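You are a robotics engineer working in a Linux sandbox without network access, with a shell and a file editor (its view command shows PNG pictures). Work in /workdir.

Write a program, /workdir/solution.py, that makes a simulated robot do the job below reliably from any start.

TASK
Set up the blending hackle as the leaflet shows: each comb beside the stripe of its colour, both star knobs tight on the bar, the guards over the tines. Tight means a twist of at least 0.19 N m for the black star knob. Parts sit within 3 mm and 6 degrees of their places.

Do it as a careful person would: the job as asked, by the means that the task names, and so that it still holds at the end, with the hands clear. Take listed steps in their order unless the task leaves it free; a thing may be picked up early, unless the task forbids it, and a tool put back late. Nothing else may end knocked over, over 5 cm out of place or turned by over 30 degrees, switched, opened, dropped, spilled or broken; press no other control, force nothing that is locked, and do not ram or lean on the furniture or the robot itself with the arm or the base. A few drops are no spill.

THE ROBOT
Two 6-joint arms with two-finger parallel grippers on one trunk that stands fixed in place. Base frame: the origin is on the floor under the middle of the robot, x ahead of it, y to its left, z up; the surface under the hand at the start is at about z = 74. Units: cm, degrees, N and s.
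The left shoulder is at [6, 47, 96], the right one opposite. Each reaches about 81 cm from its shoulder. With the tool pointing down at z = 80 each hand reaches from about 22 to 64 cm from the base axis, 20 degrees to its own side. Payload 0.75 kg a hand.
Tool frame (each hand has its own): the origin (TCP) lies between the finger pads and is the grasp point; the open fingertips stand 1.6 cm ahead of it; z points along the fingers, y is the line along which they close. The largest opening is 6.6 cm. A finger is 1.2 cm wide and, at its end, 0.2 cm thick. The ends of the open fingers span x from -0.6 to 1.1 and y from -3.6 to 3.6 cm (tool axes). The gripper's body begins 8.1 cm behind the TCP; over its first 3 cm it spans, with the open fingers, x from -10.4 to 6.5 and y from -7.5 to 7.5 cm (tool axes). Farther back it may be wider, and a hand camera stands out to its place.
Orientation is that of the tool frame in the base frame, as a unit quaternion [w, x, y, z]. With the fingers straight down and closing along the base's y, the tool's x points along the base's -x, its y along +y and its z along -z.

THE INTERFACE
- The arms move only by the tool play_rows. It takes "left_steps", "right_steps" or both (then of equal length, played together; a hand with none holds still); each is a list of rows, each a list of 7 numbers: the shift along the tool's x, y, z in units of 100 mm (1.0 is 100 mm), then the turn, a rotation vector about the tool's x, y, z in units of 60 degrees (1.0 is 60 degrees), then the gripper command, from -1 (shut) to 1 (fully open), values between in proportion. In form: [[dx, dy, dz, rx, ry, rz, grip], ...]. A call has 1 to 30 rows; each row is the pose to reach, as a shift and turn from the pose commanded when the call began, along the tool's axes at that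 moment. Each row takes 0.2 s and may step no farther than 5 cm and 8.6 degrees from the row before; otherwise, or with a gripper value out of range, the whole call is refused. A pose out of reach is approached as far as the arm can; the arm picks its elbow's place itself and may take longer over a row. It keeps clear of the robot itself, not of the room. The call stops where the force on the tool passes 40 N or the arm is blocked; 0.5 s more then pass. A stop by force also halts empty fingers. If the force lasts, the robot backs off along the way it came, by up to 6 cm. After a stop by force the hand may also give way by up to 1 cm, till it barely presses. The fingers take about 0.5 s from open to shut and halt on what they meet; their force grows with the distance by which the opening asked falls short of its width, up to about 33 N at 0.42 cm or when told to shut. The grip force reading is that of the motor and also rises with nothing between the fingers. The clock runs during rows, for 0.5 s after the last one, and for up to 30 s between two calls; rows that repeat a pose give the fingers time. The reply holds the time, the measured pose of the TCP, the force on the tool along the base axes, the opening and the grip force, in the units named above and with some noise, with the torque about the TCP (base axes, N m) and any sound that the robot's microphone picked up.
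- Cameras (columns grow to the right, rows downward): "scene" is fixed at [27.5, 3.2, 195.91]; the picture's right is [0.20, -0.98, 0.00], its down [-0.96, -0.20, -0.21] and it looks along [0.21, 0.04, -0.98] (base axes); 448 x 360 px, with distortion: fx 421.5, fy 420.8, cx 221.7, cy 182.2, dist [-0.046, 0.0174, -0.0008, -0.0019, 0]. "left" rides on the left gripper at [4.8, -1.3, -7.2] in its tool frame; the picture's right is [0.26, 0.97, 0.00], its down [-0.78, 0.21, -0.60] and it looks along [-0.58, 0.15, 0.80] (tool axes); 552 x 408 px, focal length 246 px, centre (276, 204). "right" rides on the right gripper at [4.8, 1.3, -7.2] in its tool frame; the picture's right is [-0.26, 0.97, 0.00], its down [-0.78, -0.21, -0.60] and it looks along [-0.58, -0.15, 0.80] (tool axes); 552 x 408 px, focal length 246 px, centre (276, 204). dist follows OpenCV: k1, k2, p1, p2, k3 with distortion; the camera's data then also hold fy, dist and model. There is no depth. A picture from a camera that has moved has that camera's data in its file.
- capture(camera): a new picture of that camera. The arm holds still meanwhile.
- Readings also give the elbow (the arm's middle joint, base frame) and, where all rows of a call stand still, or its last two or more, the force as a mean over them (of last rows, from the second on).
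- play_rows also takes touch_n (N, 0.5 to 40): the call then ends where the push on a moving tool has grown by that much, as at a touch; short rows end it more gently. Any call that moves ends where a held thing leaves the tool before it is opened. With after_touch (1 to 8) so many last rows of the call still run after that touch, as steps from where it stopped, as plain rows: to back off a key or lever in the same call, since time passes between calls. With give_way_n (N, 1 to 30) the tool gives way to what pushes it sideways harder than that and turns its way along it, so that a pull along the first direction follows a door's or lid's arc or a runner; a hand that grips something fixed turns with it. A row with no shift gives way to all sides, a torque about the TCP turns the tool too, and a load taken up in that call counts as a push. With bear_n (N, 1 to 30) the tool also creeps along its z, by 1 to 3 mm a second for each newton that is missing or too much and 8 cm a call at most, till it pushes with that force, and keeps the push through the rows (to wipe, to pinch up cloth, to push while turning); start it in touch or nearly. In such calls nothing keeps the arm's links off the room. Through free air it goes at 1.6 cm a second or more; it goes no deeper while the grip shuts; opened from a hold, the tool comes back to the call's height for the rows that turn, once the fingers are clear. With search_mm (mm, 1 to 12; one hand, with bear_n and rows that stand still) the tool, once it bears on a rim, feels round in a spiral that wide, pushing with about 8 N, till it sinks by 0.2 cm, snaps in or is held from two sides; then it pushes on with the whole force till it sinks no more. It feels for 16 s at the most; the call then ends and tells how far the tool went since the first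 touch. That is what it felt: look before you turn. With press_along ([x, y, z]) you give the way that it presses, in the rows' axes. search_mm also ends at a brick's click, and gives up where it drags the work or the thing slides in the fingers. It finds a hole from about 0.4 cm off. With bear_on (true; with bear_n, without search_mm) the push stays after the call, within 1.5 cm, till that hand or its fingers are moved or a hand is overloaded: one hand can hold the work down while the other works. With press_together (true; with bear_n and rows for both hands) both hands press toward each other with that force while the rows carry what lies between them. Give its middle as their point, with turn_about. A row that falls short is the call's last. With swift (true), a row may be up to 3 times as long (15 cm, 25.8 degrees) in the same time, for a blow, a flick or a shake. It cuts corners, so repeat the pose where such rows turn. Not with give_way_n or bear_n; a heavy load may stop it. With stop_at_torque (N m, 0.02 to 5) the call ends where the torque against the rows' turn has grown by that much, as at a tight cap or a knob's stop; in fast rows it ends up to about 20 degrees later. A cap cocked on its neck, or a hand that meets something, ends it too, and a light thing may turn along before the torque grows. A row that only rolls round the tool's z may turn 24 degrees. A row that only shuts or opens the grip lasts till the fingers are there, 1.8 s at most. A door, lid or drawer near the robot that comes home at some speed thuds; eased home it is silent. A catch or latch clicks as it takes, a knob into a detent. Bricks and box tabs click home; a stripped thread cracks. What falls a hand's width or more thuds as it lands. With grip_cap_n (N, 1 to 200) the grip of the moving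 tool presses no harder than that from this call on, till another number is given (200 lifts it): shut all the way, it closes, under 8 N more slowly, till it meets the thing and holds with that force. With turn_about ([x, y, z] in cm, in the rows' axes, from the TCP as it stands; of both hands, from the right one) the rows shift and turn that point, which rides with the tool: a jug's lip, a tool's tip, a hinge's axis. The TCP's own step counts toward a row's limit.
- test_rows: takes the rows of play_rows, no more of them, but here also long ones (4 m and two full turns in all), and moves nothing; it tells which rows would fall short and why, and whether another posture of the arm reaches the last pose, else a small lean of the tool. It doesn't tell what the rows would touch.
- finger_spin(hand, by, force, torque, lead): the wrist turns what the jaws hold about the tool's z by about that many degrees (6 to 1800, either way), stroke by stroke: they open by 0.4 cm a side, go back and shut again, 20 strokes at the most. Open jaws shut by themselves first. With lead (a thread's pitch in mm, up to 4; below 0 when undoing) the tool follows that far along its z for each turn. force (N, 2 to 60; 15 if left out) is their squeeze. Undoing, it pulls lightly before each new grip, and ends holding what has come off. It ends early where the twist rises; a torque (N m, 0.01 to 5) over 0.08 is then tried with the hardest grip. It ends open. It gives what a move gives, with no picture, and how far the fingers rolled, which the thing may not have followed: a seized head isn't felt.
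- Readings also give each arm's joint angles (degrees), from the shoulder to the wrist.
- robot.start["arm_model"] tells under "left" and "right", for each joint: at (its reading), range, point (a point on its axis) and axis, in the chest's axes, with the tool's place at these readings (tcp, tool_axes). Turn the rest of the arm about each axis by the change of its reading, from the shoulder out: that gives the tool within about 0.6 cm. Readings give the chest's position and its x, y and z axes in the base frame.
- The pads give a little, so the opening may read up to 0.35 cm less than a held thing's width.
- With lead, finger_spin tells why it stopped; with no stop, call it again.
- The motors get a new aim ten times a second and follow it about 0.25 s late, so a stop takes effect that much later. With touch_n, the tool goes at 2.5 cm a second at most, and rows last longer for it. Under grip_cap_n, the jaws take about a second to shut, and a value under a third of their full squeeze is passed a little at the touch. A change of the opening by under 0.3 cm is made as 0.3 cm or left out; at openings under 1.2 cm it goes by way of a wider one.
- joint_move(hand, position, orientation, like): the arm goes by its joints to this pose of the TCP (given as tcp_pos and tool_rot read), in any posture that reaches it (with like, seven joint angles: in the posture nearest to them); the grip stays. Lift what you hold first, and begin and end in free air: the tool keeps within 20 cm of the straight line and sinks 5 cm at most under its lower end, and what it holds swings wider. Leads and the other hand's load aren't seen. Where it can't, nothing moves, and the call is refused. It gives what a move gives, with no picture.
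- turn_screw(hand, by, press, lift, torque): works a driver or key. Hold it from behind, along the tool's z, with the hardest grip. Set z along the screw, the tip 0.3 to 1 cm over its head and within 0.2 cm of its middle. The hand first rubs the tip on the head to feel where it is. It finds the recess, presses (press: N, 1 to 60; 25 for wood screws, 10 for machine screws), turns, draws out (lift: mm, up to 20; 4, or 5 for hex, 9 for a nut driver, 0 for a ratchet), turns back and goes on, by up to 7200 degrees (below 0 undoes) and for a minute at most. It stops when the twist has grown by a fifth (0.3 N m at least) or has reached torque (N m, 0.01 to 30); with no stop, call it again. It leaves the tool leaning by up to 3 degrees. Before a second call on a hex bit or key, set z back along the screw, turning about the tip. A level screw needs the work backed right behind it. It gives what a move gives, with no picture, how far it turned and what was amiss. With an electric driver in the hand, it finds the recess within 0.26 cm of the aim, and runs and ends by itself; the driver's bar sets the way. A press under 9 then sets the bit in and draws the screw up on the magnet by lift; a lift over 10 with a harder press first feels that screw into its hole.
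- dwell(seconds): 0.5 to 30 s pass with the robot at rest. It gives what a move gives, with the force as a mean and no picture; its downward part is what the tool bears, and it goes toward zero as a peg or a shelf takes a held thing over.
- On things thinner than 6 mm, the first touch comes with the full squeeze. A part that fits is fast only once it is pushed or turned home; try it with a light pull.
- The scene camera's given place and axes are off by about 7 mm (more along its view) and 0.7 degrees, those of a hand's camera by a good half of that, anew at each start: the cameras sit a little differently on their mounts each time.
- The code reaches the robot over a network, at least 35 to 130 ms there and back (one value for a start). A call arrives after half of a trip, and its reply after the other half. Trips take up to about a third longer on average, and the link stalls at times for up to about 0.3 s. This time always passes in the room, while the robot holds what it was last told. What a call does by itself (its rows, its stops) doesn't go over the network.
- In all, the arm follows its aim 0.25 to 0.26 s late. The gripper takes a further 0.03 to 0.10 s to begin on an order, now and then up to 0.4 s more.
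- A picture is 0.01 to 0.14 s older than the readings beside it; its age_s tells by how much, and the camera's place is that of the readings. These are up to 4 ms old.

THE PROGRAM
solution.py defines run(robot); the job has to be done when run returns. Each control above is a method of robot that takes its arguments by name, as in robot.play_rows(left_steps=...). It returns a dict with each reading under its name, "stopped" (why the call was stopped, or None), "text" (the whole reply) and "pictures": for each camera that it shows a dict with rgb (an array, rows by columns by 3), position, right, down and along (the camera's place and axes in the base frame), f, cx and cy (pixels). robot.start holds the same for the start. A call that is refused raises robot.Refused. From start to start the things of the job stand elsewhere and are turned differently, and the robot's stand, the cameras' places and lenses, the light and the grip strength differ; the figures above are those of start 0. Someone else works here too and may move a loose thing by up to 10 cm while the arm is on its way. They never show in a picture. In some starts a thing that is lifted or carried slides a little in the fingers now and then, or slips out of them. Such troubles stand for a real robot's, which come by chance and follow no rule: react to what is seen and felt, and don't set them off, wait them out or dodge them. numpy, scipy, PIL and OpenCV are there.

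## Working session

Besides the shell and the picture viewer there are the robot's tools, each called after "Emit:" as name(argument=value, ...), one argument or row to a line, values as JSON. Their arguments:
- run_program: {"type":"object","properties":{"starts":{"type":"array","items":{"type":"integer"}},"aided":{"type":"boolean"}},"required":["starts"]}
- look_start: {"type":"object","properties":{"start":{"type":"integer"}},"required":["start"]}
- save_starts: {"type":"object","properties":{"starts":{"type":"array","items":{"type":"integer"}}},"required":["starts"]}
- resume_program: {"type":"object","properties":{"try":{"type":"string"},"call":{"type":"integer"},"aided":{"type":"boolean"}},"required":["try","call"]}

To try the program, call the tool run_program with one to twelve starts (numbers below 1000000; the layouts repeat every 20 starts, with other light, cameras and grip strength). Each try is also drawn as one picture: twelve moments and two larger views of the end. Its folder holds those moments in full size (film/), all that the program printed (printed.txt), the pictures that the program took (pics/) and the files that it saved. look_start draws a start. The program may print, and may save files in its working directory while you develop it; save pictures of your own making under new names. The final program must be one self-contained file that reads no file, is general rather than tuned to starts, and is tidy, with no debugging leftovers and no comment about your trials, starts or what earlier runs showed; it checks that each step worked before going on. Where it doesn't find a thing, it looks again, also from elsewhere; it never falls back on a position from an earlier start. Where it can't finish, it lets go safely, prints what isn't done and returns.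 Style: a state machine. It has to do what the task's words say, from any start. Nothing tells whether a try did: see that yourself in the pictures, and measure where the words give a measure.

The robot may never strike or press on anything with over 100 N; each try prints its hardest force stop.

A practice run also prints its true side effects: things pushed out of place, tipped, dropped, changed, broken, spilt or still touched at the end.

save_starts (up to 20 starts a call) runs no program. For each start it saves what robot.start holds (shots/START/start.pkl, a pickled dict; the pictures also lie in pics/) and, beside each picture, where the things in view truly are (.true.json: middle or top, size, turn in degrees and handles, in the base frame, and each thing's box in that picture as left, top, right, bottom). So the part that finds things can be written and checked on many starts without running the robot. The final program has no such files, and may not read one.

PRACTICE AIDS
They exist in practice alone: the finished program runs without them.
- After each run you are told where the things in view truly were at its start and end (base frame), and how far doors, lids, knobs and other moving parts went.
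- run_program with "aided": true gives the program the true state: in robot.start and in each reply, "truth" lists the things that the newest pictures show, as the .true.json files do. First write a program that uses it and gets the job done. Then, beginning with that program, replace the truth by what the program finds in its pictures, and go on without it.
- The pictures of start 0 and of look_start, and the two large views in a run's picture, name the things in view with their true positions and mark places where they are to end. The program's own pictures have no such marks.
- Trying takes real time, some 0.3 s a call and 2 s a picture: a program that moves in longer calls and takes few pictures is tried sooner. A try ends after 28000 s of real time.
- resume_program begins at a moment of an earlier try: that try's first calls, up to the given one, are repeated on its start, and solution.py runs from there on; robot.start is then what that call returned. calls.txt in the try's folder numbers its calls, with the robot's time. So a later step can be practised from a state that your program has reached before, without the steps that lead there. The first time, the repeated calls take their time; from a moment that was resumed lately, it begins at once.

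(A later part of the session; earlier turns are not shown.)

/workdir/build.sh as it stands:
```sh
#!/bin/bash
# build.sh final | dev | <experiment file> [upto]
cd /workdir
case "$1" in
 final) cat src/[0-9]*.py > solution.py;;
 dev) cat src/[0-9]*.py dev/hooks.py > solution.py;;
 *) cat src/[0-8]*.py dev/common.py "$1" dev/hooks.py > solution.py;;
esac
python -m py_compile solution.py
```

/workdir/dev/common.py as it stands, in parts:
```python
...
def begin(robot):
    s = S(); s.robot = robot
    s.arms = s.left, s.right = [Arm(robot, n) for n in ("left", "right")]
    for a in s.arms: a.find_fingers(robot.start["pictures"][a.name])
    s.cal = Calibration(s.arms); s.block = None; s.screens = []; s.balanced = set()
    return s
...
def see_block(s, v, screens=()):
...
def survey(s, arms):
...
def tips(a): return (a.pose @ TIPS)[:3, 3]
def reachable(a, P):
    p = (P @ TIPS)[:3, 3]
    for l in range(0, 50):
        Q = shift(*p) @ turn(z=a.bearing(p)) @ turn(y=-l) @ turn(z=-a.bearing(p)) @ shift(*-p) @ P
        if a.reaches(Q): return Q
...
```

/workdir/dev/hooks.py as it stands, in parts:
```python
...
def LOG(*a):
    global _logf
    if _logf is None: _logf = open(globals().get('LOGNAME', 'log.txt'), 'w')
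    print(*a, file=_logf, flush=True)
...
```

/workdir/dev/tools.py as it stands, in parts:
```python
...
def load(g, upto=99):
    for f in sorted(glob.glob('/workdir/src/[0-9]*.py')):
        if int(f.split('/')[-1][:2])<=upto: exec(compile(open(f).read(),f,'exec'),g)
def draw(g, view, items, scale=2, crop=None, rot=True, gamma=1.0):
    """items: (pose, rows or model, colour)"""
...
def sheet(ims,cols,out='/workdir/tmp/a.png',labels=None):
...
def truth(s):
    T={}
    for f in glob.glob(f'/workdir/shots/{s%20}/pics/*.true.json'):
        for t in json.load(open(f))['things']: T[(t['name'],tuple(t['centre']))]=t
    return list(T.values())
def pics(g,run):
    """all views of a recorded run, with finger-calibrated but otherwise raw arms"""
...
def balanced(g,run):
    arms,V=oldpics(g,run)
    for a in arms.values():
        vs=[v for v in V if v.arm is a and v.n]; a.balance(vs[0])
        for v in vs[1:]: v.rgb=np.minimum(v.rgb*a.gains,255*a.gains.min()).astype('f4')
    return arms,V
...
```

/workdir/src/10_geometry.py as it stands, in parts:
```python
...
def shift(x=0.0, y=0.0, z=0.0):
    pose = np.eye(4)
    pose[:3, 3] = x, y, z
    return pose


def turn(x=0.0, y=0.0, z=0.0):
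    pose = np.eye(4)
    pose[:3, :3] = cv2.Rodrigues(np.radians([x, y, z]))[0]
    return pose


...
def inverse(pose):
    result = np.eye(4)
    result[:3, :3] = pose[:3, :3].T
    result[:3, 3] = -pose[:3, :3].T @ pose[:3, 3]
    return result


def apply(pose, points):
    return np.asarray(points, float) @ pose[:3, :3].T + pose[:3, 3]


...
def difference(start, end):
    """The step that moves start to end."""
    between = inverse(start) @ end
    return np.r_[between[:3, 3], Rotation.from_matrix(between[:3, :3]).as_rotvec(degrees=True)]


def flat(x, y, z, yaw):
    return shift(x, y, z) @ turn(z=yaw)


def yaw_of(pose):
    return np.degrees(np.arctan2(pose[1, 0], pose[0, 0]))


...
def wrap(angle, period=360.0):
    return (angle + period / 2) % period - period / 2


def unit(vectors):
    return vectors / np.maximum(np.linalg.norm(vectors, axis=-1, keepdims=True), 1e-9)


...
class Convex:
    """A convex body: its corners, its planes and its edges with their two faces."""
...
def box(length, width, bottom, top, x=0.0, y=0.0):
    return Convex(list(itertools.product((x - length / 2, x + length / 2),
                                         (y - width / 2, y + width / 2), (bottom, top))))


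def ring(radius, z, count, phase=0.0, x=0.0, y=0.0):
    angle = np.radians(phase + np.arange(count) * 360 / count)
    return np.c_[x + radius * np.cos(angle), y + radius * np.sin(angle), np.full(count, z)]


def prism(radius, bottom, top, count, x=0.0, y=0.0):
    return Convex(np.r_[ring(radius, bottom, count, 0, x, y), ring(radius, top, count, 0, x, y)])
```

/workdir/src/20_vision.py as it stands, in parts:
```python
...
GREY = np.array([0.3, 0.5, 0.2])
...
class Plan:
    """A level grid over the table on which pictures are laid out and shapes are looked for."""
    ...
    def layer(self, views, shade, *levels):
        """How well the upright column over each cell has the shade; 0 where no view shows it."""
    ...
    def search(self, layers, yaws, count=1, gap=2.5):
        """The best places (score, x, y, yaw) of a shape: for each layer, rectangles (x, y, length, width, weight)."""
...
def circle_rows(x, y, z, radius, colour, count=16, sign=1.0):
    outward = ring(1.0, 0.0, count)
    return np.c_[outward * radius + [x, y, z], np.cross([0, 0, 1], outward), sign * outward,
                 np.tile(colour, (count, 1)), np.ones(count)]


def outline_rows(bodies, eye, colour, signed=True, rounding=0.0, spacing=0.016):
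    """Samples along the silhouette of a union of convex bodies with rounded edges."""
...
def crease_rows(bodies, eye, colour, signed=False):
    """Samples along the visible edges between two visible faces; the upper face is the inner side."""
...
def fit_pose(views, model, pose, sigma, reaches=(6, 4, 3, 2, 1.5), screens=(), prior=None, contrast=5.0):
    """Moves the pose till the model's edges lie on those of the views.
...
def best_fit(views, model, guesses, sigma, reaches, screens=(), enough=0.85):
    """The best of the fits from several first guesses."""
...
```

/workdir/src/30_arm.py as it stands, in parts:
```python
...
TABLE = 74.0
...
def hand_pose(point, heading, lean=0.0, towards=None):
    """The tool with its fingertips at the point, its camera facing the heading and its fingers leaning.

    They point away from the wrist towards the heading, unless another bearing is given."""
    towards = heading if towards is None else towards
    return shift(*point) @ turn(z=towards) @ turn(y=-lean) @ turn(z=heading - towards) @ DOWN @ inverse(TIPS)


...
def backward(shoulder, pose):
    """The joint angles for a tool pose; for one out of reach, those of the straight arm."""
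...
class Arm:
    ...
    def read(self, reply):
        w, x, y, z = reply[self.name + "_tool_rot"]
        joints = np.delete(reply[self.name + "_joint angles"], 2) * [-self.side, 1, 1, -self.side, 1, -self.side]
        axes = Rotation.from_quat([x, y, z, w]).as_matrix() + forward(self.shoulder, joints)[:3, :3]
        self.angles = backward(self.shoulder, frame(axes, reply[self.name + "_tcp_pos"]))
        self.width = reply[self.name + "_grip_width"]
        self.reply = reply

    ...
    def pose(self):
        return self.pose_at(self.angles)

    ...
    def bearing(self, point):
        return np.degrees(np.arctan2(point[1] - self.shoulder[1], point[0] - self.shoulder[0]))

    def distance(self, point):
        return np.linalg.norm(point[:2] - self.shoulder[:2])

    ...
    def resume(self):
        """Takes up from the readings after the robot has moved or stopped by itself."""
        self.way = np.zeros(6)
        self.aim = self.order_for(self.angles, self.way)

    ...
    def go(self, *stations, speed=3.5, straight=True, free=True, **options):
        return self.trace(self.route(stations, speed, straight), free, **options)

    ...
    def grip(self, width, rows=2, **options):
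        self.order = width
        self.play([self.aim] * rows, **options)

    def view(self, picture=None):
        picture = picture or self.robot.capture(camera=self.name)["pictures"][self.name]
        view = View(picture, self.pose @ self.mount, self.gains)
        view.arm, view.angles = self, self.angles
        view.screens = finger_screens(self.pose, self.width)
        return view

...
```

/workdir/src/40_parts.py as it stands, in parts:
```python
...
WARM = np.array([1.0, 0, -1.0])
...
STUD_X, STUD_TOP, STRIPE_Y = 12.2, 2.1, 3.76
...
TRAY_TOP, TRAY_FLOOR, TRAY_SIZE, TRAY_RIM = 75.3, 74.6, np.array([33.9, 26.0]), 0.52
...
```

View /workdir/tmp/a.png

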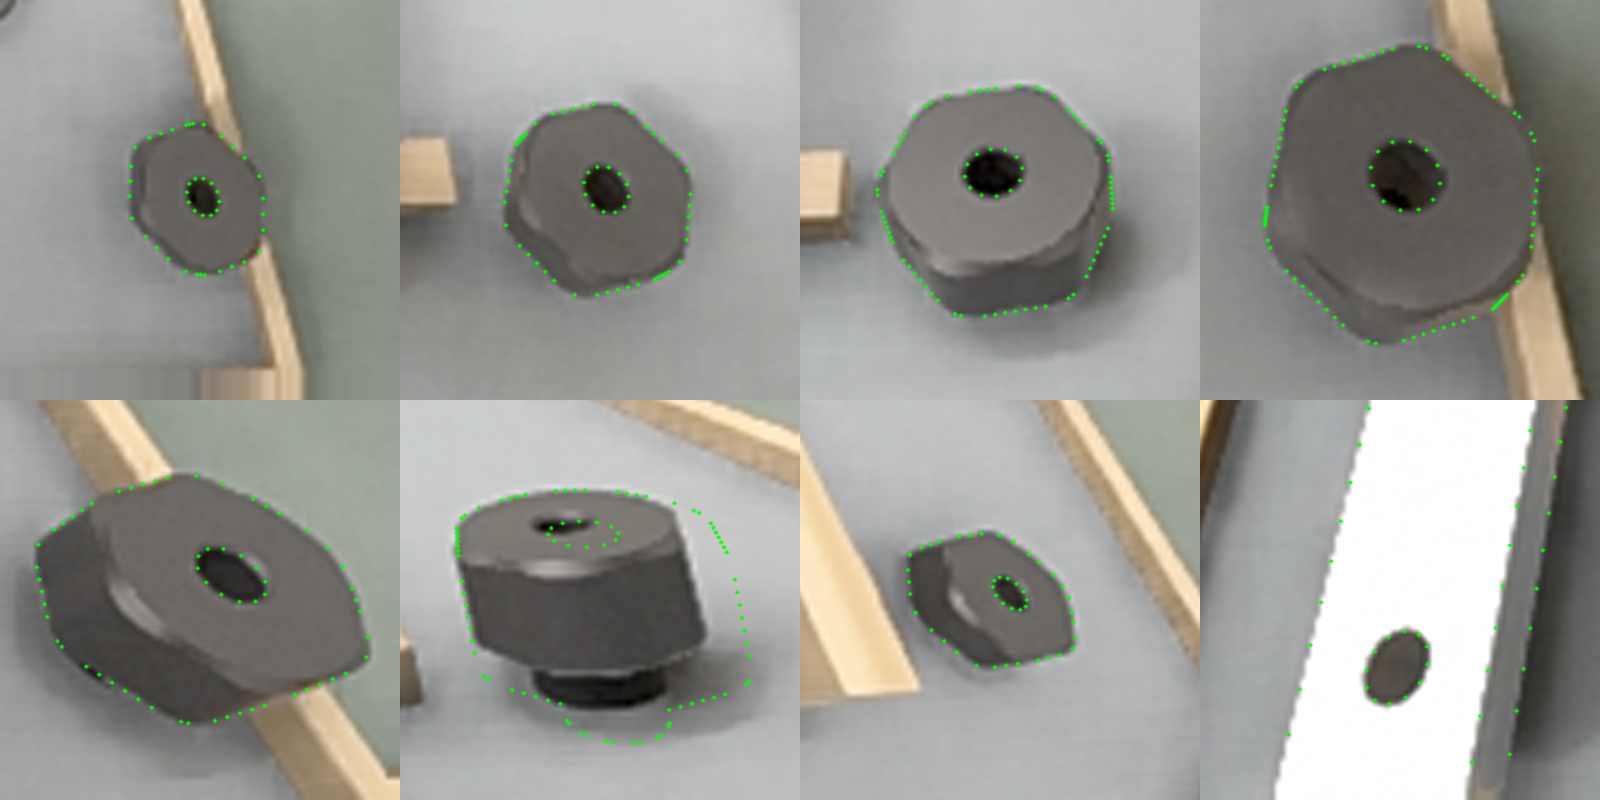

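```bash
cd /workdir
cat >> src/40_parts.py <<'E'


# The frames of the bar, a guard and a knob: origin in the middle of the top, x along the part or through a lobe.
BAR_LENGTH, BAR_WIDTH, BAR_HEIGHT = 27.2, 2.3, 1.2
GUARD_LENGTH, GUARD_WIDTH, GUARD_HEIGHT = 19.2, 1.6, 2.6
KNOB_RADIUS, KNOB_HEIGHT = 1.32, 1.8
BAR_BODIES = [box(BAR_LENGTH, BAR_WIDTH, -BAR_HEIGHT, 0)]
GUARD_BODIES = [box(GUARD_LENGTH, GUARD_WIDTH, -GUARD_HEIGHT, 0)]
KNOB_BODIES = [Convex(np.vstack([ring(KNOB_RADIUS, z, 6, phase) for z in (-1.12, -0.06) for phase in (6.3, -6.3)]
                                + [ring(1.23, 0, 12, 15)])), prism(0.68, -KNOB_HEIGHT, -1.11, 12)]


def bar_model(eye):
    holes = [circle_rows(x, 0, 0, 0.37, GREY, 12) * np.r_[np.ones(12), 0] for x in (STUD_X, -STUD_X)]
    return np.vstack([outline_rows(BAR_BODIES, eye, GREY, False), crease_rows(BAR_BODIES, eye, GREY), *holes])


def guard_model(eye):
    return np.vstack([outline_rows(GUARD_BODIES, eye, WARM), crease_rows(GUARD_BODIES, eye, GREY)])


def knob_model(eye):
    rows = [outline_rows(KNOB_BODIES, eye, -GREY, spacing=0.01)]
    if unit(eye)[2] > 0.2:
        rows.append(circle_rows(0, 0, 0, 0.325, -GREY, 12))
    return np.vstack(rows)
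E
cat > tmp/f1.py <<'E'
import sys; sys.path.insert(0,'dev')
from tools import *; load(globals())
ims=[]
for s in (1,4,7,10,13,17):
    arms,V=balanced(globals(),f'009_start{s}')
    R=[v for v in V if v.n and v.arm.name=='right']
    print([v.n for v in R])
    ims+= [draw(globals(),R[0],[],scale=.6),draw(globals(),R[1],[],scale=.6)]
sheet(ims,4)
E
python tmp/f1.py; cat dev/ex5.py | head -20
```

```text
[2, 12, 15]
[2, 12, 15]
[2, 12, 15]
[2, 12, 15]
[2, 12, 15]
[2, 12, 15]

def run(robot):
    b = Bot(robot)
    c = np.array([41.7, -5.2, 0]) + Rz(-29) @ [4, 0, 0]
    def P(a): return c + Rz(-29 + a) @ [-15.5, 5.5, 77.2]
    R = Rz(-65) @ Ry(-25) @ DOWN
    b.move('left', P(-14) + [0, 0, 12], R, grip=-1)
    b.move('left', P(-14), R)
    for a in range(-8, 50, 6):
        rep = b.move('left', P(a), R, step=0.4, hold=2)
        if rep['stopped']: break
    b.move('left', P(a - 14), R)
    b.move('left', P(a - 14) + [0, 5, 15], R)
```

View /workdir/tmp/a.png

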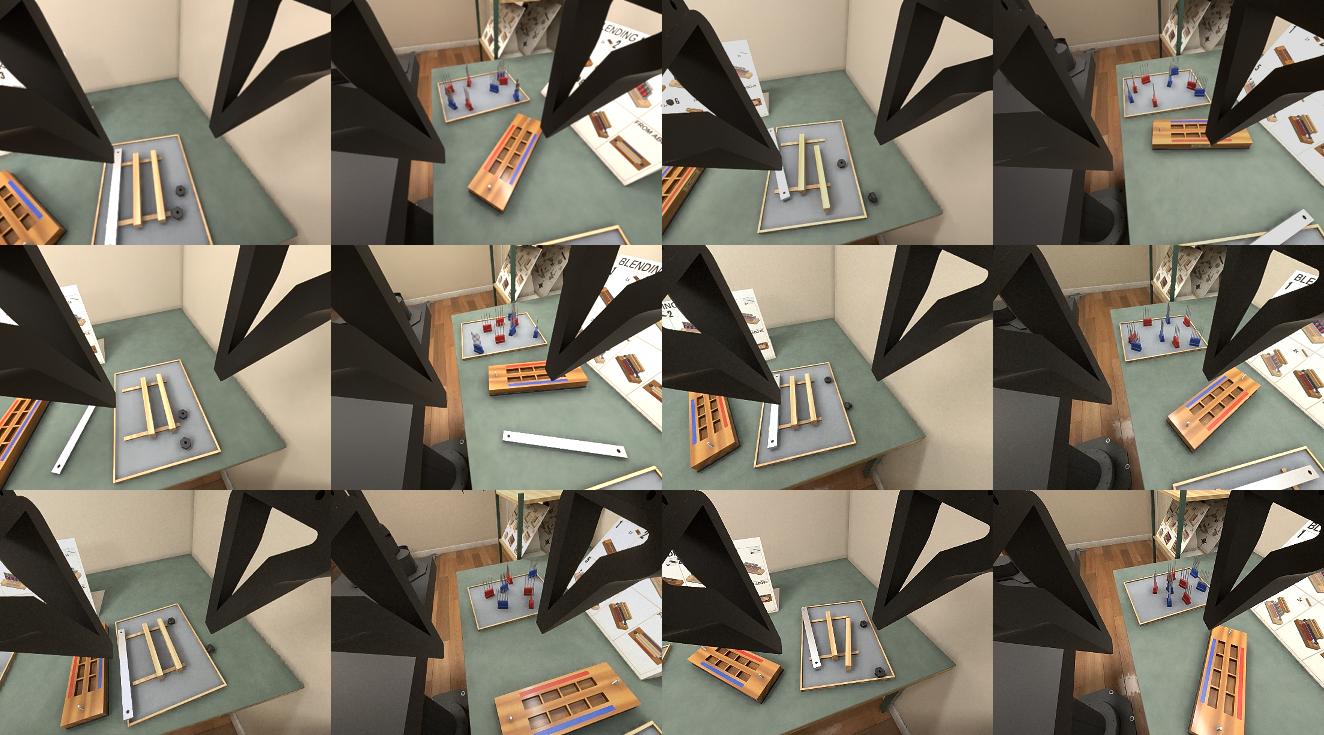

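```bash
cd /workdir && cat >> src/40_parts.py <<'E'


def search_bar(views, low, high, count):
    plan = Plan(low, high, 0.3)
    light, wood, table = (plan.layer(views, shade, TABLE + 2) for shade in ("light", "wood", "table"))
    strip = [(0, 0, BAR_LENGTH, BAR_WIDTH, 2), (0, 0, BAR_LENGTH + 2, 2 * BAR_WIDTH, -0.93)]
    layers = [(light - np.maximum(wood + 1, 0), strip), (table, [(0, 0, BAR_LENGTH, BAR_WIDTH, -0.2)])]
    return [(score, flat(x, y, TABLE + 2, yaw)) for score, x, y, yaw in plan.search(layers, np.arange(0, 180, 3), count)]


def search_guards(views, low, high, count):
    plan = Plan(low, high, 0.25)
    wood = plan.layer(views, "wood", TRAY_TOP + 0.6, TRAY_TOP + 1.5, TRAY_TOP + 2.4)
    strip = [(0, 0, GUARD_LENGTH, GUARD_WIDTH, 2), (0, 0, GUARD_LENGTH + 3, GUARD_WIDTH + 1.8, -0.8)]
    return [(score, flat(x, y, TRAY_TOP + GUARD_HEIGHT, yaw))
            for score, x, y, yaw in plan.search([(wood, strip)], np.arange(0, 180, 3), count, 3.0)]


def search_knobs(views, low, high, count):
    plan = Plan(low, high, 0.2)
    dark = -plan.layer(views, "light", TRAY_FLOOR + 1)
    layers = [(dark, [(0, 0, 2.2, 2.2, 1), (0, 0, 4.4, 4.4, -0.25)]),
              (plan.layer(views, "wood", TRAY_FLOOR + 1), [(0, 0, 2, 2, -0.15)])]
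    return [(score, flat(x, y, TRAY_FLOOR + KNOB_HEIGHT, 0)) for score, x, y, _ in plan.search(layers, [0], count)]
E
cat > tmp/f1.py <<'E'
import sys; sys.path.insert(0,'dev')
from tools import *; load(globals()); import time
for s in (0,1,4,7,10,13,14,17):
    arms,V=balanced(globals(),f'009_start{s}')
    R=[v for v in V if v.n and v.arm.name=='right'][:2]; T=truth(s)
    def near(p,n): 
        t=min((t for t in T if n in t['name']),key=lambda t:np.linalg.norm(np.array(t['centre'][:2])-p[:2,3])); return 'd%.1f a%.0f'%(np.linalg.norm(np.array(t['centre'][:2])-p[:2,3]),wrap(t['yaw']-yaw_of(p),60 if n=='knob' else 180))
    print('==',s)
    for n,fn,m,k in (('clamp',search_bar,bar_model,2),('guard',search_guards,guard_model,3),('knob',search_knobs,knob_model,4)):
        t0=time.time(); out=[]
        for sc,g in fn(R,(22,-65),(75,0),k):
            f=best_fit(R[:1],m,[g] if n!='knob' else [g,g@turn(z=20),g@turn(z=40)],[2,2,1.5,3,3,5] if n!='knob' else [1,1,.7,3,3,20],(8,6,4,3,2,1.5))
            out.append('[%.2f %s sh%.2f n%d]'%(sc,near(f.pose,n),f.share,f.count))
        print(n,*out,'%.1fs'%(time.time()-t0))
E
python tmp/f1.py
```

```text
== 0
clamp [0.49 d21.7 a85 sh0.45 n70] [0.48 d2.2 a2 sh0.61 n72] 0.3s
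guard [0.75 d1.2 a2 sh0.94 n62] [0.65 d1.2 a2 sh0.97 n85] [0.62 d25.4 a0 sh0.55 n12] 0.2s
knob [0.36 d15.2 a-1 sh0.43 n15] [0.34 d15.2 a-29 sh0.39 n14] [0.30 d18.9 a-9 sh0.54 n21] [0.29 d9.9 a25 sh0.36 n13] 0.3s
== 1
clamp [0.65 d3.1 a-1 sh0.69 n67] [0.58 d1.7 a-1 sh0.93 n75] 0.3s
guard [0.84 d0.9 a-2 sh1.00 n67] [0.83 d0.9 a-2 sh1.00 n69] [0.66 d0.9 a-2 sh0.82 n53] 0.2s
knob [0.36 d14.1 a11 sh0.31 n11] [0.35 d13.5 a-10 sh0.31 n11] [0.34 d17.7 a8 sh0.25 n9] [0.31 d7.9 a-2 sh0.24 n9] 0.3s
== 4
clamp [0.40 d22.8 a19 sh0.43 n45] [0.37 d23.5 a20 sh0.42 n46] 0.3s
guard [0.41 d32.5 a7 sh0.74 n20] [0.38 d32.7 a8 sh0.55 n11] [0.37 d0.9 a2 sh0.88 n60] 0.2s
knob [0.31 d0.6 a10 sh1.00 n36] [0.29 d36.0 a2 sh0.00 n0] [0.26 d40.6 a2 sh0.00 n0] [0.25 d15.3 a16 sh0.22 n8] 0.2s
== 7
clamp [0.48 d35.4 a-22 sh0.36 n50] [0.46 d35.6 a-19 sh0.26 n38] 0.3s
guard [0.82 d2.3 a1 sh1.00 n64] [0.81 d2.1 a1 sh0.98 n63] [0.70 d3.5 a1 sh0.92 n57] 0.2s
knob [0.31 d6.1 a-16 sh0.25 n9] [0.30 d28.4 a-6 sh0.00 n0] [0.30 d25.2 a-6 sh0.00 n0] [0.28 d2.2 a-1 sh0.98 n42] 0.2s
== 10
clamp [0.49 d5.1 a-3 sh0.57 n52] [0.49 d2.0 a-2 sh0.79 n77] 0.3s
guard [0.77 d1.8 a-3 sh0.97 n58] [0.76 d1.8 a-2 sh0.97 n58] [0.62 d1.3 a-3 sh0.78 n46] 0.2s
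knob [0.35 d25.6 a-18 sh0.31 n11] [0.34 d2.3 a3 sh1.00 n38] [0.33 d23.4 a-15 sh0.33 n12] [0.30 d14.0 a12 sh0.47 n17] 0.2s
== 13
clamp [0.60 d3.3 a1 sh0.89 n93] [0.59 d6.6 a1 sh0.67 n68] 0.3s
guard [0.75 d2.6 a1 sh0.94 n60] [0.65 d5.6 a1 sh0.66 n41] [0.62 d3.1 a1 sh0.97 n88] 0.2s
knob [0.34 d21.7 a25 sh0.29 n10] [0.31 d21.2 a-14 sh0.33 n12] [0.30 d42.3 a4 sh0.00 n0] [0.29 d24.8 a28 sh0.46 n17] 0.3s
== 14
clamp [0.47 d0.9 a1 sh0.96 n108] [0.46 d2.0 a1 sh0.71 n82] 0.3s
guard [0.77 d0.6 a1 sh0.90 n61] [0.68 d1.1 a1 sh0.91 n86] [0.60 d1.9 a0 sh0.81 n57] 0.2s
knob [0.33 d9.8 a3 sh0.51 n19] [0.32 d10.6 a20 sh0.22 n8] [0.32 d0.5 a15 sh0.97 n38] [0.31 d11.7 a10 sh0.25 n9] 0.2s
== 17
clamp [0.55 d0.5 a-3 sh0.98 n98] [0.53 d6.0 a-3 sh0.62 n64] 0.3s
guard [0.86 d0.2 a-3 sh0.95 n59] [0.85 d0.3 a-3 sh0.98 n59] [0.70 d1.6 a-3 sh0.96 n55] 0.2s
knob [0.35 d39.3 a19 sh0.00 n0] [0.31 d12.8 a15 sh0.28 n10] [0.30 d18.4 a-5 sh0.50 n18] [0.29 d0.6 a8 sh1.00 n37] 0.2s
```

```bash
cd /workdir && cat > dev/ex11.py <<'E'

DATA = {0: ((54, -22.5, -8), (53, -28.5, -8), (43, -37), 20), 9: ((40, -25, 0), (46, -33, -2), (42, -43), 40), 16: ((46, -22, 7), (49, -28, 5), (50, -40), 5)}
UP = lambda z: shift(z=z)
def run(robot):
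    s = begin(robot); a = s.right
    s.left.go(hand_pose((30, 40, 105), 0, 0), straight=False)
    survey(s, [a])
    key = min(DATA, key=lambda k: np.linalg.norm(s.block[:2, 3] - {0: (55, 0), 9: (42, 4), 16: (48, 3)}[k]))
    b, g, kn, lean = DATA[key]
    # bar
    B = flat(b[0], b[1], 76.5, b[2]); G = hand_pose((-10.2, 0, -1.1), 0, lean)
    a.order = 5
    a.go(UP(9) @ B @ G, straight=False); f = fit_pose([a.view()], bar_model, B, [2, 2, .5, 3, 3, 5], (16, 12, 8, 6, 4, 3, 2, 1.5)); B = f.pose; LOG('bar', B[:3, 3], f.share)
    a.go(UP(3) @ B @ G); f = fit_pose([a.view()], bar_model, B, [1, 1, .5, 3, 3, 3]); B = f.pose; LOG('bar', B[:3, 3], f.share)
    a.order = 3.6; a.go(B @ G, speed=1); a.grip(0, 4); hold = inverse(a.pose) @ B
    for z in (0, 2, 4, 8):
        if z: a.go(UP(z) @ B @ G, speed=1)
        v = a.view()
        f = best_fit([v], bar_model, [a.pose @ hold @ shift(-10.2, 0, -.6) @ turn(y=t) @ shift(10.2, 0, .6) for t in (0, 4, 8, 12, 16, 20)], [1, .3, 1, 2, 5, 2], (6, 4, 3, 2, 1.5))
        LOG('held bar', difference(a.pose @ hold, f.pose), f.share)
    a.read(robot.dwell(seconds=5)); a.view()
    a.go(B @ G, speed=1, free=False); a.grip(3.6, 3); a.go(UP(8) @ B @ G)
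    # guard
    B = flat(g[0], g[1], 77.9, g[2]); G = hand_pose((0, 0, -1.2), 0, 10)
    a.order = 5
    a.go(UP(9) @ shift(x=-4) @ B @ G, straight=False); f = fit_pose([a.view()], guard_model, B, [2, 2, .5, 3, 3, 5], (16, 12, 8, 6, 4, 3, 2, 1.5)); B = f.pose; LOG('guard', B[:3, 3], f.share)
    a.go(UP(3) @ B @ G); f = fit_pose([a.view()], guard_model, B, [1, 1, .5, 3, 3, 3]); B = f.pose; LOG('guard', B[:3, 3], f.share)
    a.order = 3; a.go(B @ G, speed=1); a.grip(0, 4); a.go(UP(14) @ B @ G); a.view()
    a.go(hand_pose((40, -4, 97), 55, 72), straight=False)
    s.left.go(hand_pose((44, 13, 96), -90, 35), straight=False); s.left.view()
    s.left.go(hand_pose((44, 10, 92), -90, 50), straight=False); s.left.view()
    s.left.go(hand_pose((30, 40, 105), 0, 0), straight=False)
    a.go(UP(14) @ B @ G, straight=False); a.go(UP(.1) @ B @ G, speed=2); a.grip(3, 3); a.go(UP(8) @ B @ G)
    # knob
    K = flat(*kn, 76.4, 0); h = a.bearing(K[:3, 3]); a.order = 5
    a.go(hand_pose(K[:3, 3] + [-2, 0, 7], h), straight=False); v = a.view()
    f = best_fit([v], knob_model, [K @ turn(z=t) for t in (0, 20, 40)], [1, 1, .3, 3, 3, 20], (20, 12, 8, 6, 4, 3, 2, 1.5)); LOG('knob', f.pose[:3, 3], f.share)
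    K = flat(*f.pose[:3, 3], h + wrap(yaw_of(f.pose) - h, 60)); G = hand_pose((0, 0, -1.0), 0, 4)
    a.go(UP(2.5) @ K @ G); f = fit_pose([a.view()], knob_model, K, [1, 1, .3, 3, 3, 20]); K = flat(*f.pose[:3, 3], yaw_of(f.pose)); LOG('knob', f.pose[:3, 3], f.share)
    a.order = 3.8; a.go(K @ G, speed=1); a.grip(0, 4); hold = inverse(a.pose) @ K; a.go(UP(10) @ K @ G)
    f = fit_pose([a.view()], knob_model, a.pose @ hold, [.3, .3, .2, 3, 3, 10], (12, 8, 6, 4, 3, 2, 1.5)); LOG('held', difference(a.pose @ hold, f.pose), f.share); hold = inverse(a.pose) @ f.pose
    k = min((1, -1), key=lambda k: a.distance(apply(s.block, (k * STUD_X, 0, 0))))
    def at(P, z): 
        p = apply(P, (k * STUD_X, 0, STUD_TOP + KNOB_HEIGHT + z)); return reachable(a, flat(*p, a.bearing(p)) @ inverse(hold))
    a.go(at(s.block, 6), straight=False); a.go(at(s.block, 1.5))
    for z in (.4, -.3):
        P = see_block(s, a.view(), [(a.pose @ hold, KNOB_BODIES)]); P = s.block if P is None else P
        LOG('knob on stud', apply(inverse(P), (a.pose @ hold)[:3, 3]) - (k * STUD_X, 0, STUD_TOP + KNOB_HEIGHT))
        a.go(at(P, z), speed=.4, free=z > 0)
    P = see_block(s, a.view(), [(a.pose @ hold, KNOB_BODIES)]); P = s.block if P is None else P
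    LOG('knob on stud', apply(inverse(P), (a.pose @ hold)[:3, 3]) - (k * STUD_X, 0, STUD_TOP + KNOB_HEIGHT))
    for i in range(3):
        rep = robot.finger_spin(hand='right', by=360, force=15, lead=1.0); a.read(rep); a.resume(); a.order = a.width; LOG(rep['text'], tips(a), a.angles)
        v = a.view(); P = see_block(s, v); P = s.block if P is None else P
        f = best_fit([v], knob_model, [P @ shift(k * STUD_X, 0, STUD_TOP + KNOB_HEIGHT - z) @ turn(z=t) for z in (0, .5, 1) for t in (0, 20, 40)], [.3, .3, .5, 3, 3, 20], (8, 6, 4, 3, 2, 1.5))
        LOG('knob now', difference(P @ shift(k * STUD_X, 0, STUD_TOP + KNOB_HEIGHT), f.pose), f.share)
    a.go(reachable(a, UP(6) @ a.pose)); a.view()
E
./build.sh dev/ex11.py
```

```text
(no output)
```

Emit:
run_program(
  starts=[0,9,16],
)

```text
start 0: the program ran to its end; ended at 50 s after 33 calls; force stops 0; side effects: hackle guard0 is still touched; picture: runs/016_start0/film.png
truly, at the start (base frame, cm): hackle block middle [55.4, -0.4, 76.8], turned -6.0 degrees; fine blue comb middle [67.7, 37.7, 79.2], turned 63.0 degrees; fine blue comb middle [56.2, 35.3, 79.2], turned 127.0 degrees; fine blue comb middle [43.9, 28.5, 79.2], turned -96.0 degrees; fine blue comb middle [65.0, 26.8, 79.2], turned -91.0 degrees; coarse red comb middle [62.3, 35.0, 79.2], turned -95.0 degrees; coarse red comb middle [49.0, 38.6, 79.2], turned -115.0 degrees; coarse red comb middle [49.7, 28.7, 79.2], turned 145.0 degrees; coarse red comb middle [40.4, 36.9, 79.2], turned 72.0 degrees; clamp bar middle [53.8, -22.5, 75.9], turned -8.0 degrees; tine guard middle [53.0, -28.5, 76.6], turned -8.0 degrees; tine guard middle [51.6, -32.9, 76.6], turned -8.0 degrees; black star knob middle [37.7, -40.5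, 75.5], turned 33.0 degrees; black star knob middle [43.0, -37.0, 75.5], turned -30.0 degrees; hackle bar tray middle [52.6, -30.9, 74.6], turned -98.0 degrees
truly, at the end (base frame, cm): hackle block middle [55.4, -0.4, 76.8], turned -6.0 degrees; fine blue comb middle [67.7, 37.7, 79.2], turned 63.0 degrees; fine blue comb middle [56.2, 35.3, 79.2], turned 127.0 degrees; fine blue comb middle [43.9, 28.5, 79.2], turned -96.0 degrees; fine blue comb middle [65.0, 26.8, 79.2], turned -91.0 degrees; coarse red comb middle [62.3, 35.0, 79.2], turned -95.0 degrees; coarse red comb middle [49.0, 38.6, 79.2], turned -115.0 degrees; coarse red comb middle [49.7, 28.7, 79.2], turned 145.0 degrees; coarse red comb middle [40.4, 36.9, 79.2], turned 72.0 degrees; clamp bar middle [54.0, -22.6, 75.9], turned -8.0 degrees; tine guard middle [52.7, -28.5, 90.2], turned -7.0 degrees; tine guard middle [51.6, -32.9, 76.6], turned -8.0 degrees; black star knob middle [37.7, -40.5, 75.5], turned 33.0 degrees; black star knob middle [43.0, -37.0, 75.5], turned -30.0 degrees; hackle bar tray middle [52.6, -30.9, 74.6], turned -98.0 degrees; hackle leaflet middle [85.8, -9.4, 87.3], turned -96.0 degrees
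EXC Trouble("the right hand can't reach there")

start 9: the program ran to its end; ended at 51 s after 33 calls; force stops 0; side effects: hackle guard0 is still touched; picture: runs/016_start9/film.png
truly, at the start (base frame, cm): hackle block middle [42.4, 4.4, 76.8], turned -8.0 degrees; fine blue comb middle [57.4, 44.5, 79.2], turned 150.0 degrees; fine blue comb middle [47.4, 32.8, 79.2], turned -142.0 degrees; fine blue comb middle [29.3, 29.2, 79.2], turned 79.0 degrees; fine blue comb middle [50.3, 25.8, 79.2], turned -39.0 degrees; coarse red comb middle [53.2, 34.0, 79.2], turned 57.0 degrees; coarse red comb middle [46.4, 45.1, 79.2], turned 14.0 degrees; coarse red comb middle [35.2, 25.4, 79.2], turned -9.0 degrees; coarse red comb middle [32.4, 41.4, 79.2], turned -87.0 degrees; clamp bar middle [40.0, -25.2, 75.9], turned 0.0 degrees; tine guard middle [46.5, -32.8, 76.6], turned -2.0 degrees; tine guard middle [46.3, -38.3, 76.6], turned -2.0 degrees; black star knob middle [33.4, -44.2, 75.5], turned -69.0 degrees; black star knob middle [41.6, -42.9, 75.5], turned -32.0 degrees; hackle comb tray middle [43.9, 34.8, 74.6], turned -87.0 degrees; hackle bar tray middle [46.5, -35.3, 74.6], turned -92.0 degrees
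truly, at the end (base frame, cm): hackle block middle [42.4, 4.4, 76.8], turned -8.0 degrees; fine blue comb middle [57.4, 44.5, 79.2], turned 150.0 degrees; fine blue comb middle [47.4, 32.8, 79.2], turned -142.0 degrees; fine blue comb middle [29.3, 29.2, 79.2], turned 79.0 degrees; fine blue comb middle [50.3, 25.8, 79.2], turned -39.0 degrees; coarse red comb middle [53.2, 34.0, 79.2], turned 57.0 degrees; coarse red comb middle [46.4, 45.1, 79.2], turned 14.0 degrees; coarse red comb middle [35.2, 25.4, 79.2], turned -9.0 degrees; coarse red comb middle [32.4, 41.4, 79.2], turned -87.0 degrees; clamp bar middle [40.0, -25.1, 75.9], turned 0.0 degrees; tine guard middle [46.4, -32.9, 90.5], turned -3.0 degrees; tine guard middle [46.3, -38.3, 76.6], turned -2.0 degrees; black star knob middle [33.4, -44.2, 75.5], turned -69.0 degrees; black star knob middle [41.6, -42.9, 75.5], turned -32.0 degrees; hackle bar tray middle [46.5, -35.3, 74.6], turned -92.0 degrees; hackle comb tray middle [43.9, 34.8, 74.6], turned -87.0 degrees
EXC Trouble("the right hand can't reach there")

start 16: the program ran to its end; ended at 49 s after 33 calls; force stops 0; side effects: hackle guard0 is still touched; picture: runs/016_start16/film.png
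truly, at the start (base frame, cm): hackle block middle [47.6, 3.4, 76.8], turned 15.0 degrees; fine blue comb middle [60.6, 39.8, 79.2], turned 145.0 degrees; fine blue comb middle [45.3, 35.5, 79.2], turned 175.0 degrees; fine blue comb middle [42.0, 26.2, 79.2], turned 111.0 degrees; fine blue comb middle [57.9, 27.1, 79.2], turned 159.0 degrees; coarse red comb middle [56.6, 33.3, 79.2], turned -99.0 degrees; coarse red comb middle [54.1, 38.5, 79.2], turned -1.0 degrees; coarse red comb middle [49.9, 24.5, 79.2], turned 166.0 degrees; coarse red comb middle [33.9, 34.9, 79.2], turned 129.0 degrees; clamp bar middle [46.4, -21.6, 75.9], turned 7.0 degrees; tine guard middle [48.8, -27.6, 76.6], turned 5.0 degrees; tine guard middle [47.7, -33.0, 76.6], turned 7.0 degrees; black star knob middle [33.1, -43.0, 75.5], turned -5.0 degrees; black star knob middle [50.2, -40.4, 75.5], turned 45.0 degrees; hackle bar tray middle [47.4, -30.0, 74.6], turned -83.0 degrees; hackle comb tray middle [47.7, 34.4, 74.6], turned -97.0 degrees
truly, at the end (base frame, cm): hackle block middle [47.6, 3.4, 76.8], turned 15.0 degrees; fine blue comb middle [60.6, 39.8, 79.2], turned 145.0 degrees; fine blue comb middle [45.3, 35.5, 79.2], turned 175.0 degrees; fine blue comb middle [42.0, 26.2, 79.2], turned 111.0 degrees; fine blue comb middle [57.9, 27.1, 79.2], turned 159.0 degrees; coarse red comb middle [56.6, 33.3, 79.2], turned -99.0 degrees; coarse red comb middle [54.1, 38.5, 79.2], turned -1.0 degrees; coarse red comb middle [49.9, 24.5, 79.2], turned 166.0 degrees; coarse red comb middle [33.9, 34.9, 79.2], turned 129.0 degrees; clamp bar middle [46.8, -21.2, 75.9], turned 6.0 degrees; tine guard middle [48.6, -27.7, 90.1], turned 4.0 degrees; tine guard middle [47.7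, -33.0, 76.6], turned 7.0 degrees; black star knob middle [33.1, -43.0, 75.5], turned -5.0 degrees; black star knob middle [50.2, -40.4, 75.5], turned 45.0 degrees; hackle bar tray middle [47.4, -30.0, 74.6], turned -83.0 degrees; hackle comb tray middle [47.7, 34.4, 74.6], turned -97.0 degrees
EXC Trouble("the right hand can't reach there")
```

```bash
cd /workdir && for s in 0 9 16; do grep -v '^  #.*rows' runs/016_start$s/log.txt | grep -v -E 'block|tray|File|^    ' | cut -c1-150 | tr '\n' ';'; echo; done; python - <<'E'
import sys; sys.path.insert(0,'dev')
from tools import *; load(globals())
ims=[]
for s in (0,9,16):
    arms,V=pics(globals(),f'016_start{s}'); V=[v for v in V if v.n]
    ims+=[draw(globals(),V[i],[],scale=.65) for i in (5,7,9,12)]
sheet(ims,4)
E
```

```text
  #3 view r V0;  #5 view r V1;  #7 view r V2;  #9 view r V3;bar [ 53.87 -22.67  76.09] 0.9121621621621622;  #11 view r V4;bar [ 53.68 -22.71  76.3 ] 0.788659793814433;  #13 grip r (0, 4) {} -> 2.24 33.1;  #14 view r V5;held bar [ 0.07 -0.05  0.1   1.27  0.22  0.04] 0.7259615384615384;  #16 view r V6;held bar [ 0.28 -0.23 -0.53  0.52  3.26 -0.9 ] 0.7378640776699029;  #18 view r V7;held bar [ 0.29 -0.25 -0.61  0.1   3.78 -1.04] 0.7536231884057971;  #20 view r V8;held bar [ 0.25 -0.24 -0.57 -0.07  3.93 -1.11] 0.6971153846153846;#21 dwell {'seconds': 5} clock: 34.1;  #22 view r V9;  #24 grip r (3.6, 3) {} -> 3.64 0.1;  #27 view r V10;guard [ 52.   -28.37  78.06] 0.9727272727272728;  #29 view r V11;guard [ 52.08 -28.37  78.  ] 0.9809523809523809;  #31 grip r (0, 4) {} -> 1.5 33.4;  #33 view r V12;Traceback (most recent call last):;<run_path>.Trouble: the right hand can't reach there;;real time 50;
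  #3 view r V0;  #5 view r V1;  #7 view r V2;  #9 view r V3;bar [ 44.85 -25.7   76.13] 0.47368421052631576;  #11 view r V4;bar [ 44.87 -25.6   76.46] 0.47692307692307695;  #13 grip r (0, 4) {} -> 2.27 33.2;  #14 view r V5;held bar [ 0.17 -0.28 -0.44 -0.27  1.44 -0.81] 0.5816326530612245;  #16 view r V6;held bar [-0.36 -0.26 -0.45 -0.41  1.71 -0.8 ] 0.61;  #18 view r V7;held bar [ 0.53 -0.28 -0.46 -0.49  2.35 -0.66] 0.5743589743589743;  #20 view r V8;held bar [-1.5  -0.25 -0.41 -0.28  1.57 -0.49] 0.5194174757281553;#21 dwell {'seconds': 5} clock: 34.6;  #22 view r V9;  #24 grip r (3.6, 3) {} -> 3.65 0.1;  #27 view r V10;guard [ 46.12 -33.48  78.02] 0.9663865546218487;  #29 view r V11;guard [ 46.52 -33.44  78.05] 0.9903846153846154;  #31 grip r (0, 4) {} -> 1.5 33.1;  #33 view r V12;Traceback (most recent call last):;<run_path>.Trouble: the right hand can't reach there;;real time 51;
  #3 view r V0;  #5 view r V1;  #7 view r V2;  #9 view r V3;bar [ 45.85 -21.58  76.08] 0.9329268292682927;  #11 view r V4;bar [ 45.9  -21.76  76.12] 0.9181286549707602;  #13 grip r (0, 4) {} -> 2.26 28.4;  #14 view r V5;held bar [-0.12 -0.06  0.1   0.74  0.23  0.01] 0.7397959183673469;  #16 view r V6;held bar [ 0.22 -0.22 -0.5   1.11  2.16 -0.4 ] 0.764102564102564;  #18 view r V7;held bar [-0.04 -0.21 -0.53  0.5   2.25 -0.41] 0.7875647668393783;  #20 view r V8;held bar [ 0.1  -0.23 -0.59  0.93  2.33 -0.44] 0.7897435897435897;#21 dwell {'seconds': 5} clock: 33.6;  #22 view r V9;  #24 grip r (3.6, 3) {} -> 3.55 0.1;  #27 view r V10;guard [ 48.92 -27.52  78.01] 0.8728813559322034;  #29 view r V11;guard [ 48.89 -27.62  77.67] 0.8118811881188119;  #31 grip r (0, 4) {} -> 1.51 27.9;  #33 view r V12;Traceback (most recent call last):;<run_path>.Trouble: the right hand can't reach there;;real time 51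;
```

View /workdir/tmp/a.png

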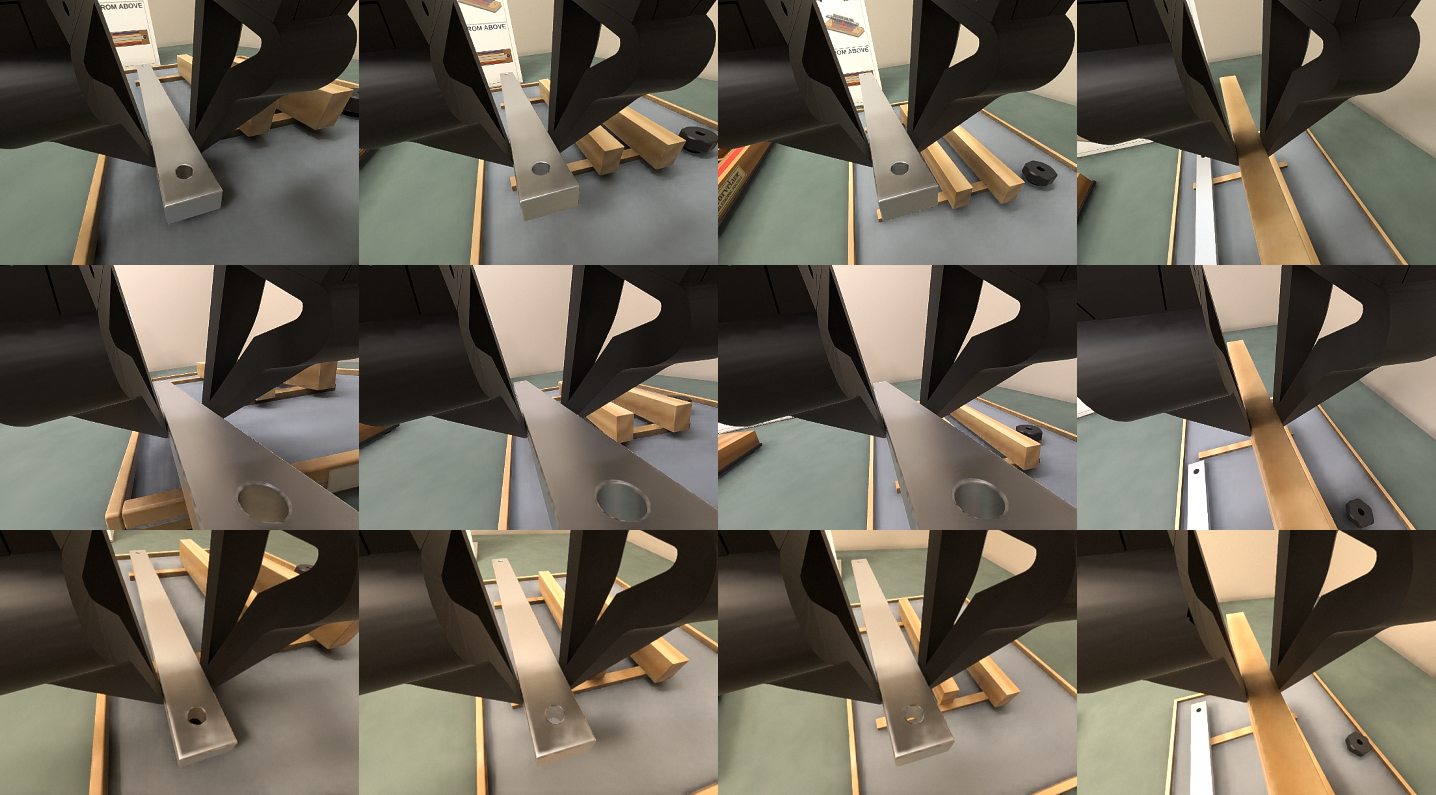

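```bash
cd /workdir && for r in runs/01[0-5]*; do echo -n "$r "; grep -m1 'grip . (0' $r/log.txt; echo; done | grep grip; python - <<'E'
import sys; sys.path.insert(0,'dev')
from tools import *; load(globals())
for sh,P in (((6,-47,96),hand_pose((38,0,100),-30,45,60)),((6,47,96),hand_pose((42,9,92),-100,40)),((6,47,96),hand_pose((41,8,91),-100,55))):
    print(backward(np.array(sh,float),P))
E
```

```text
runs/010_start0   #17 grip l (0, 4) {} -> 0.52 33.4
runs/010_start4   #17 grip l (0, 4) {} -> 0.53 21.6
runs/012_start4   #10 grip l (0, 4) {} -> 0.53 21.5
runs/013_start0   #10 grip r (0, 4) {} -> 0.64 33.0
runs/013_start4   #10 grip r (0, 4) {} -> 0.98 21.5
runs/014_start4   #10 grip l (0, 3) {} -> 0.17 21.0
runs/015_start4   #10 grip l (0, 3) {} -> 0.17 21.0
runs/015_start9   #10 grip l (0, 3) {} -> 0.13 33.3
[53.55 13.79 92.6   9.39 29.12 77.21]
[-32.79  24.96  88.33 -44.4   57.89  88.76]
[-29.9   26.57  96.59 -66.96  56.83 109.88]
```

```bash
cd /workdir && python - <<'E'
s=open('dev/ex11.py').read()
s=s.replace("9: ((40, -25, 0), (46, -33, -2), (42, -43), 40)","4: ((53, -23, 11), (49, -31, -6), (46, -43), 15)").replace("9: (42, 4)","4: (52, 6)")
s=s.replace("hand_pose((40, -4, 97), 55, 72)","hand_pose((38, 0, 100), -30, 45, 60)").replace("hand_pose((44, 13, 96), -90, 35)","hand_pose((42, 11, 92), -100, 40)").replace("hand_pose((44, 10, 92), -90, 50)","hand_pose((41, 9, 91), -100, 55)")
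s=s.replace("s.left.go(hand_pose((42, 11","s.left.go(hand_pose((42, 22, 96), -100, 40), hand_pose((42, 11").replace("s.left.view()\n    s.left.go(hand_pose((30, 40, 105)","s.left.view()\n    s.left.go(hand_pose((42, 22, 96), -100, 40), hand_pose((30, 40, 105)")
open('dev/ex11.py','w').write(s)
E
./build.sh dev/ex11.py
```

```text
(no output)
```

Emit:
run_program(
  starts=[4,16],
)

```text
start 4: the program ran to its end; ended at 115 s after 64 calls; force stops 0; side effects: none; picture: runs/017_start4/film.png
truly, at the start (base frame, cm): hackle block middle [51.9, 5.6, 76.8], turned -14.0 degrees; fine blue comb middle [55.2, 42.9, 79.2], turned -180.0 degrees; fine blue comb middle [50.8, 35.3, 79.2], turned -119.0 degrees; fine blue comb middle [32.5, 29.4, 79.2], turned 96.0 degrees; fine blue comb middle [60.4, 24.7, 79.2], turned -18.0 degrees; coarse red comb middle [59.1, 29.9, 79.2], turned -44.0 degrees; coarse red comb middle [40.7, 40.0, 79.2], turned -163.0 degrees; coarse red comb middle [41.6, 24.5, 79.2], turned 84.0 degrees; coarse red comb middle [35.0, 35.3, 79.2], turned 89.0 degrees; clamp bar middle [52.6, -23.1, 75.9], turned 11.0 degrees; tine guard middle [49.2, -31.1, 76.6], turned -6.0 degrees; tine guard middle [43.5, -35.9, 76.5], turned 178.0 degrees; black star knob middle [34.4, -47.6, 75.3], turned -178.0 degrees; black star knob middle [45.5, -42.7, 75.5], turned -156.0 degrees; hackle comb tray middle [46.7, 32.0, 74.6], turned -93.0 degrees; hackle bar tray middle [48.9, -33.6, 74.6], turned -96.0 degrees
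truly, at the end (base frame, cm): hackle block middle [51.9, 5.6, 76.8], turned -14.0 degrees; fine blue comb middle [55.2, 42.9, 79.2], turned -180.0 degrees; fine blue comb middle [50.8, 35.3, 79.2], turned -119.0 degrees; fine blue comb middle [32.5, 29.4, 79.2], turned 96.0 degrees; fine blue comb middle [60.4, 24.7, 79.2], turned -18.0 degrees; coarse red comb middle [59.1, 29.9, 79.2], turned -44.0 degrees; coarse red comb middle [40.7, 40.0, 79.2], turned -163.0 degrees; coarse red comb middle [35.0, 35.3, 79.2], turned 89.0 degrees; clamp bar middle [52.8, -22.5, 75.9], turned 12.0 degrees; tine guard middle [49.1, -31.2, 76.6], turned -6.0 degrees; tine guard middle [43.5, -35.9, 76.5], turned 178.0 degrees; black star knob middle [34.4, -47.6, 75.3], turned -178.0 degrees; black star knob middle [40.8, 11.3, 78.9], turned 156.0 degrees; hackle comb tray middle [46.7, 32.0, 74.6], turned -93.0 degrees; hackle bar tray middle [48.9, -33.6, 74.6], turned -96.0 degrees; hackle leaflet middle [84.6, 2.6, 87.3], turned -86.0 degrees
EXC ValueError('matmul: Input operand 1 does not have enough dimensions (has 0, gufunc core with signature (n?,k),(k,m?)->(n?,m?) requires 1)')

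start 16: the program ran to its end; ended at 224 s after 66 calls; force stops 1, the hardest at 40 N; side effects: hackle knob1 is still touched; picture: runs/017_start16/film.png
truly, at the start (base frame, cm): hackle block middle [47.6, 3.4, 76.8], turned 15.0 degrees; fine blue comb middle [60.6, 39.8, 79.2], turned 145.0 degrees; fine blue comb middle [45.3, 35.5, 79.2], turned 175.0 degrees; fine blue comb middle [42.0, 26.2, 79.2], turned 111.0 degrees; fine blue comb middle [57.9, 27.1, 79.2], turned 159.0 degrees; coarse red comb middle [56.6, 33.3, 79.2], turned -99.0 degrees; coarse red comb middle [54.1, 38.5, 79.2], turned -1.0 degrees; coarse red comb middle [49.9, 24.5, 79.2], turned 166.0 degrees; coarse red comb middle [33.9, 34.9, 79.2], turned 129.0 degrees; clamp bar middle [46.4, -21.6, 75.9], turned 7.0 degrees; tine guard middle [48.8, -27.6, 76.6], turned 5.0 degrees; tine guard middle [47.7, -33.0, 76.6], turned 7.0 degrees; black star knob middle [33.1, -43.0, 75.5], turned -5.0 degrees; black star knob middle [50.2, -40.4, 75.5], turned 45.0 degrees; hackle bar tray middle [47.4, -30.0, 74.6], turned -83.0 degrees; hackle comb tray middle [47.7, 34.4, 74.6], turned -97.0 degrees
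truly, at the end (base frame, cm): hackle block middle [47.5, 2.6, 76.8], turned 18.0 degrees; fine blue comb middle [60.6, 39.8, 79.2], turned 145.0 degrees; fine blue comb middle [45.3, 35.5, 79.2], turned 175.0 degrees; fine blue comb middle [57.9, 27.1, 79.2], turned 159.0 degrees; coarse red comb middle [56.6, 33.3, 79.2], turned -99.0 degrees; coarse red comb middle [54.1, 38.5, 79.2], turned -1.0 degrees; coarse red comb middle [49.9, 24.5, 79.2], turned 166.0 degrees; coarse red comb middle [33.9, 34.9, 79.2], turned 129.0 degrees; clamp bar middle [46.8, -21.3, 75.9], turned 6.0 degrees; tine guard middle [49.0, -27.4, 76.6], turned 5.0 degrees; tine guard middle [47.7, -33.0, 76.6], turned 7.0 degrees; black star knob middle [33.1, -43.0, 75.5], turned -5.0 degrees; black star knob middle [35.9, -1.2, 80.3], turned -44.0 degrees; hackle bar tray middle [47.4, -30.0, 74.6], turned -83.0 degrees; hackle comb tray middle [47.7, 34.4, 74.6], turned -97.0 degrees
```

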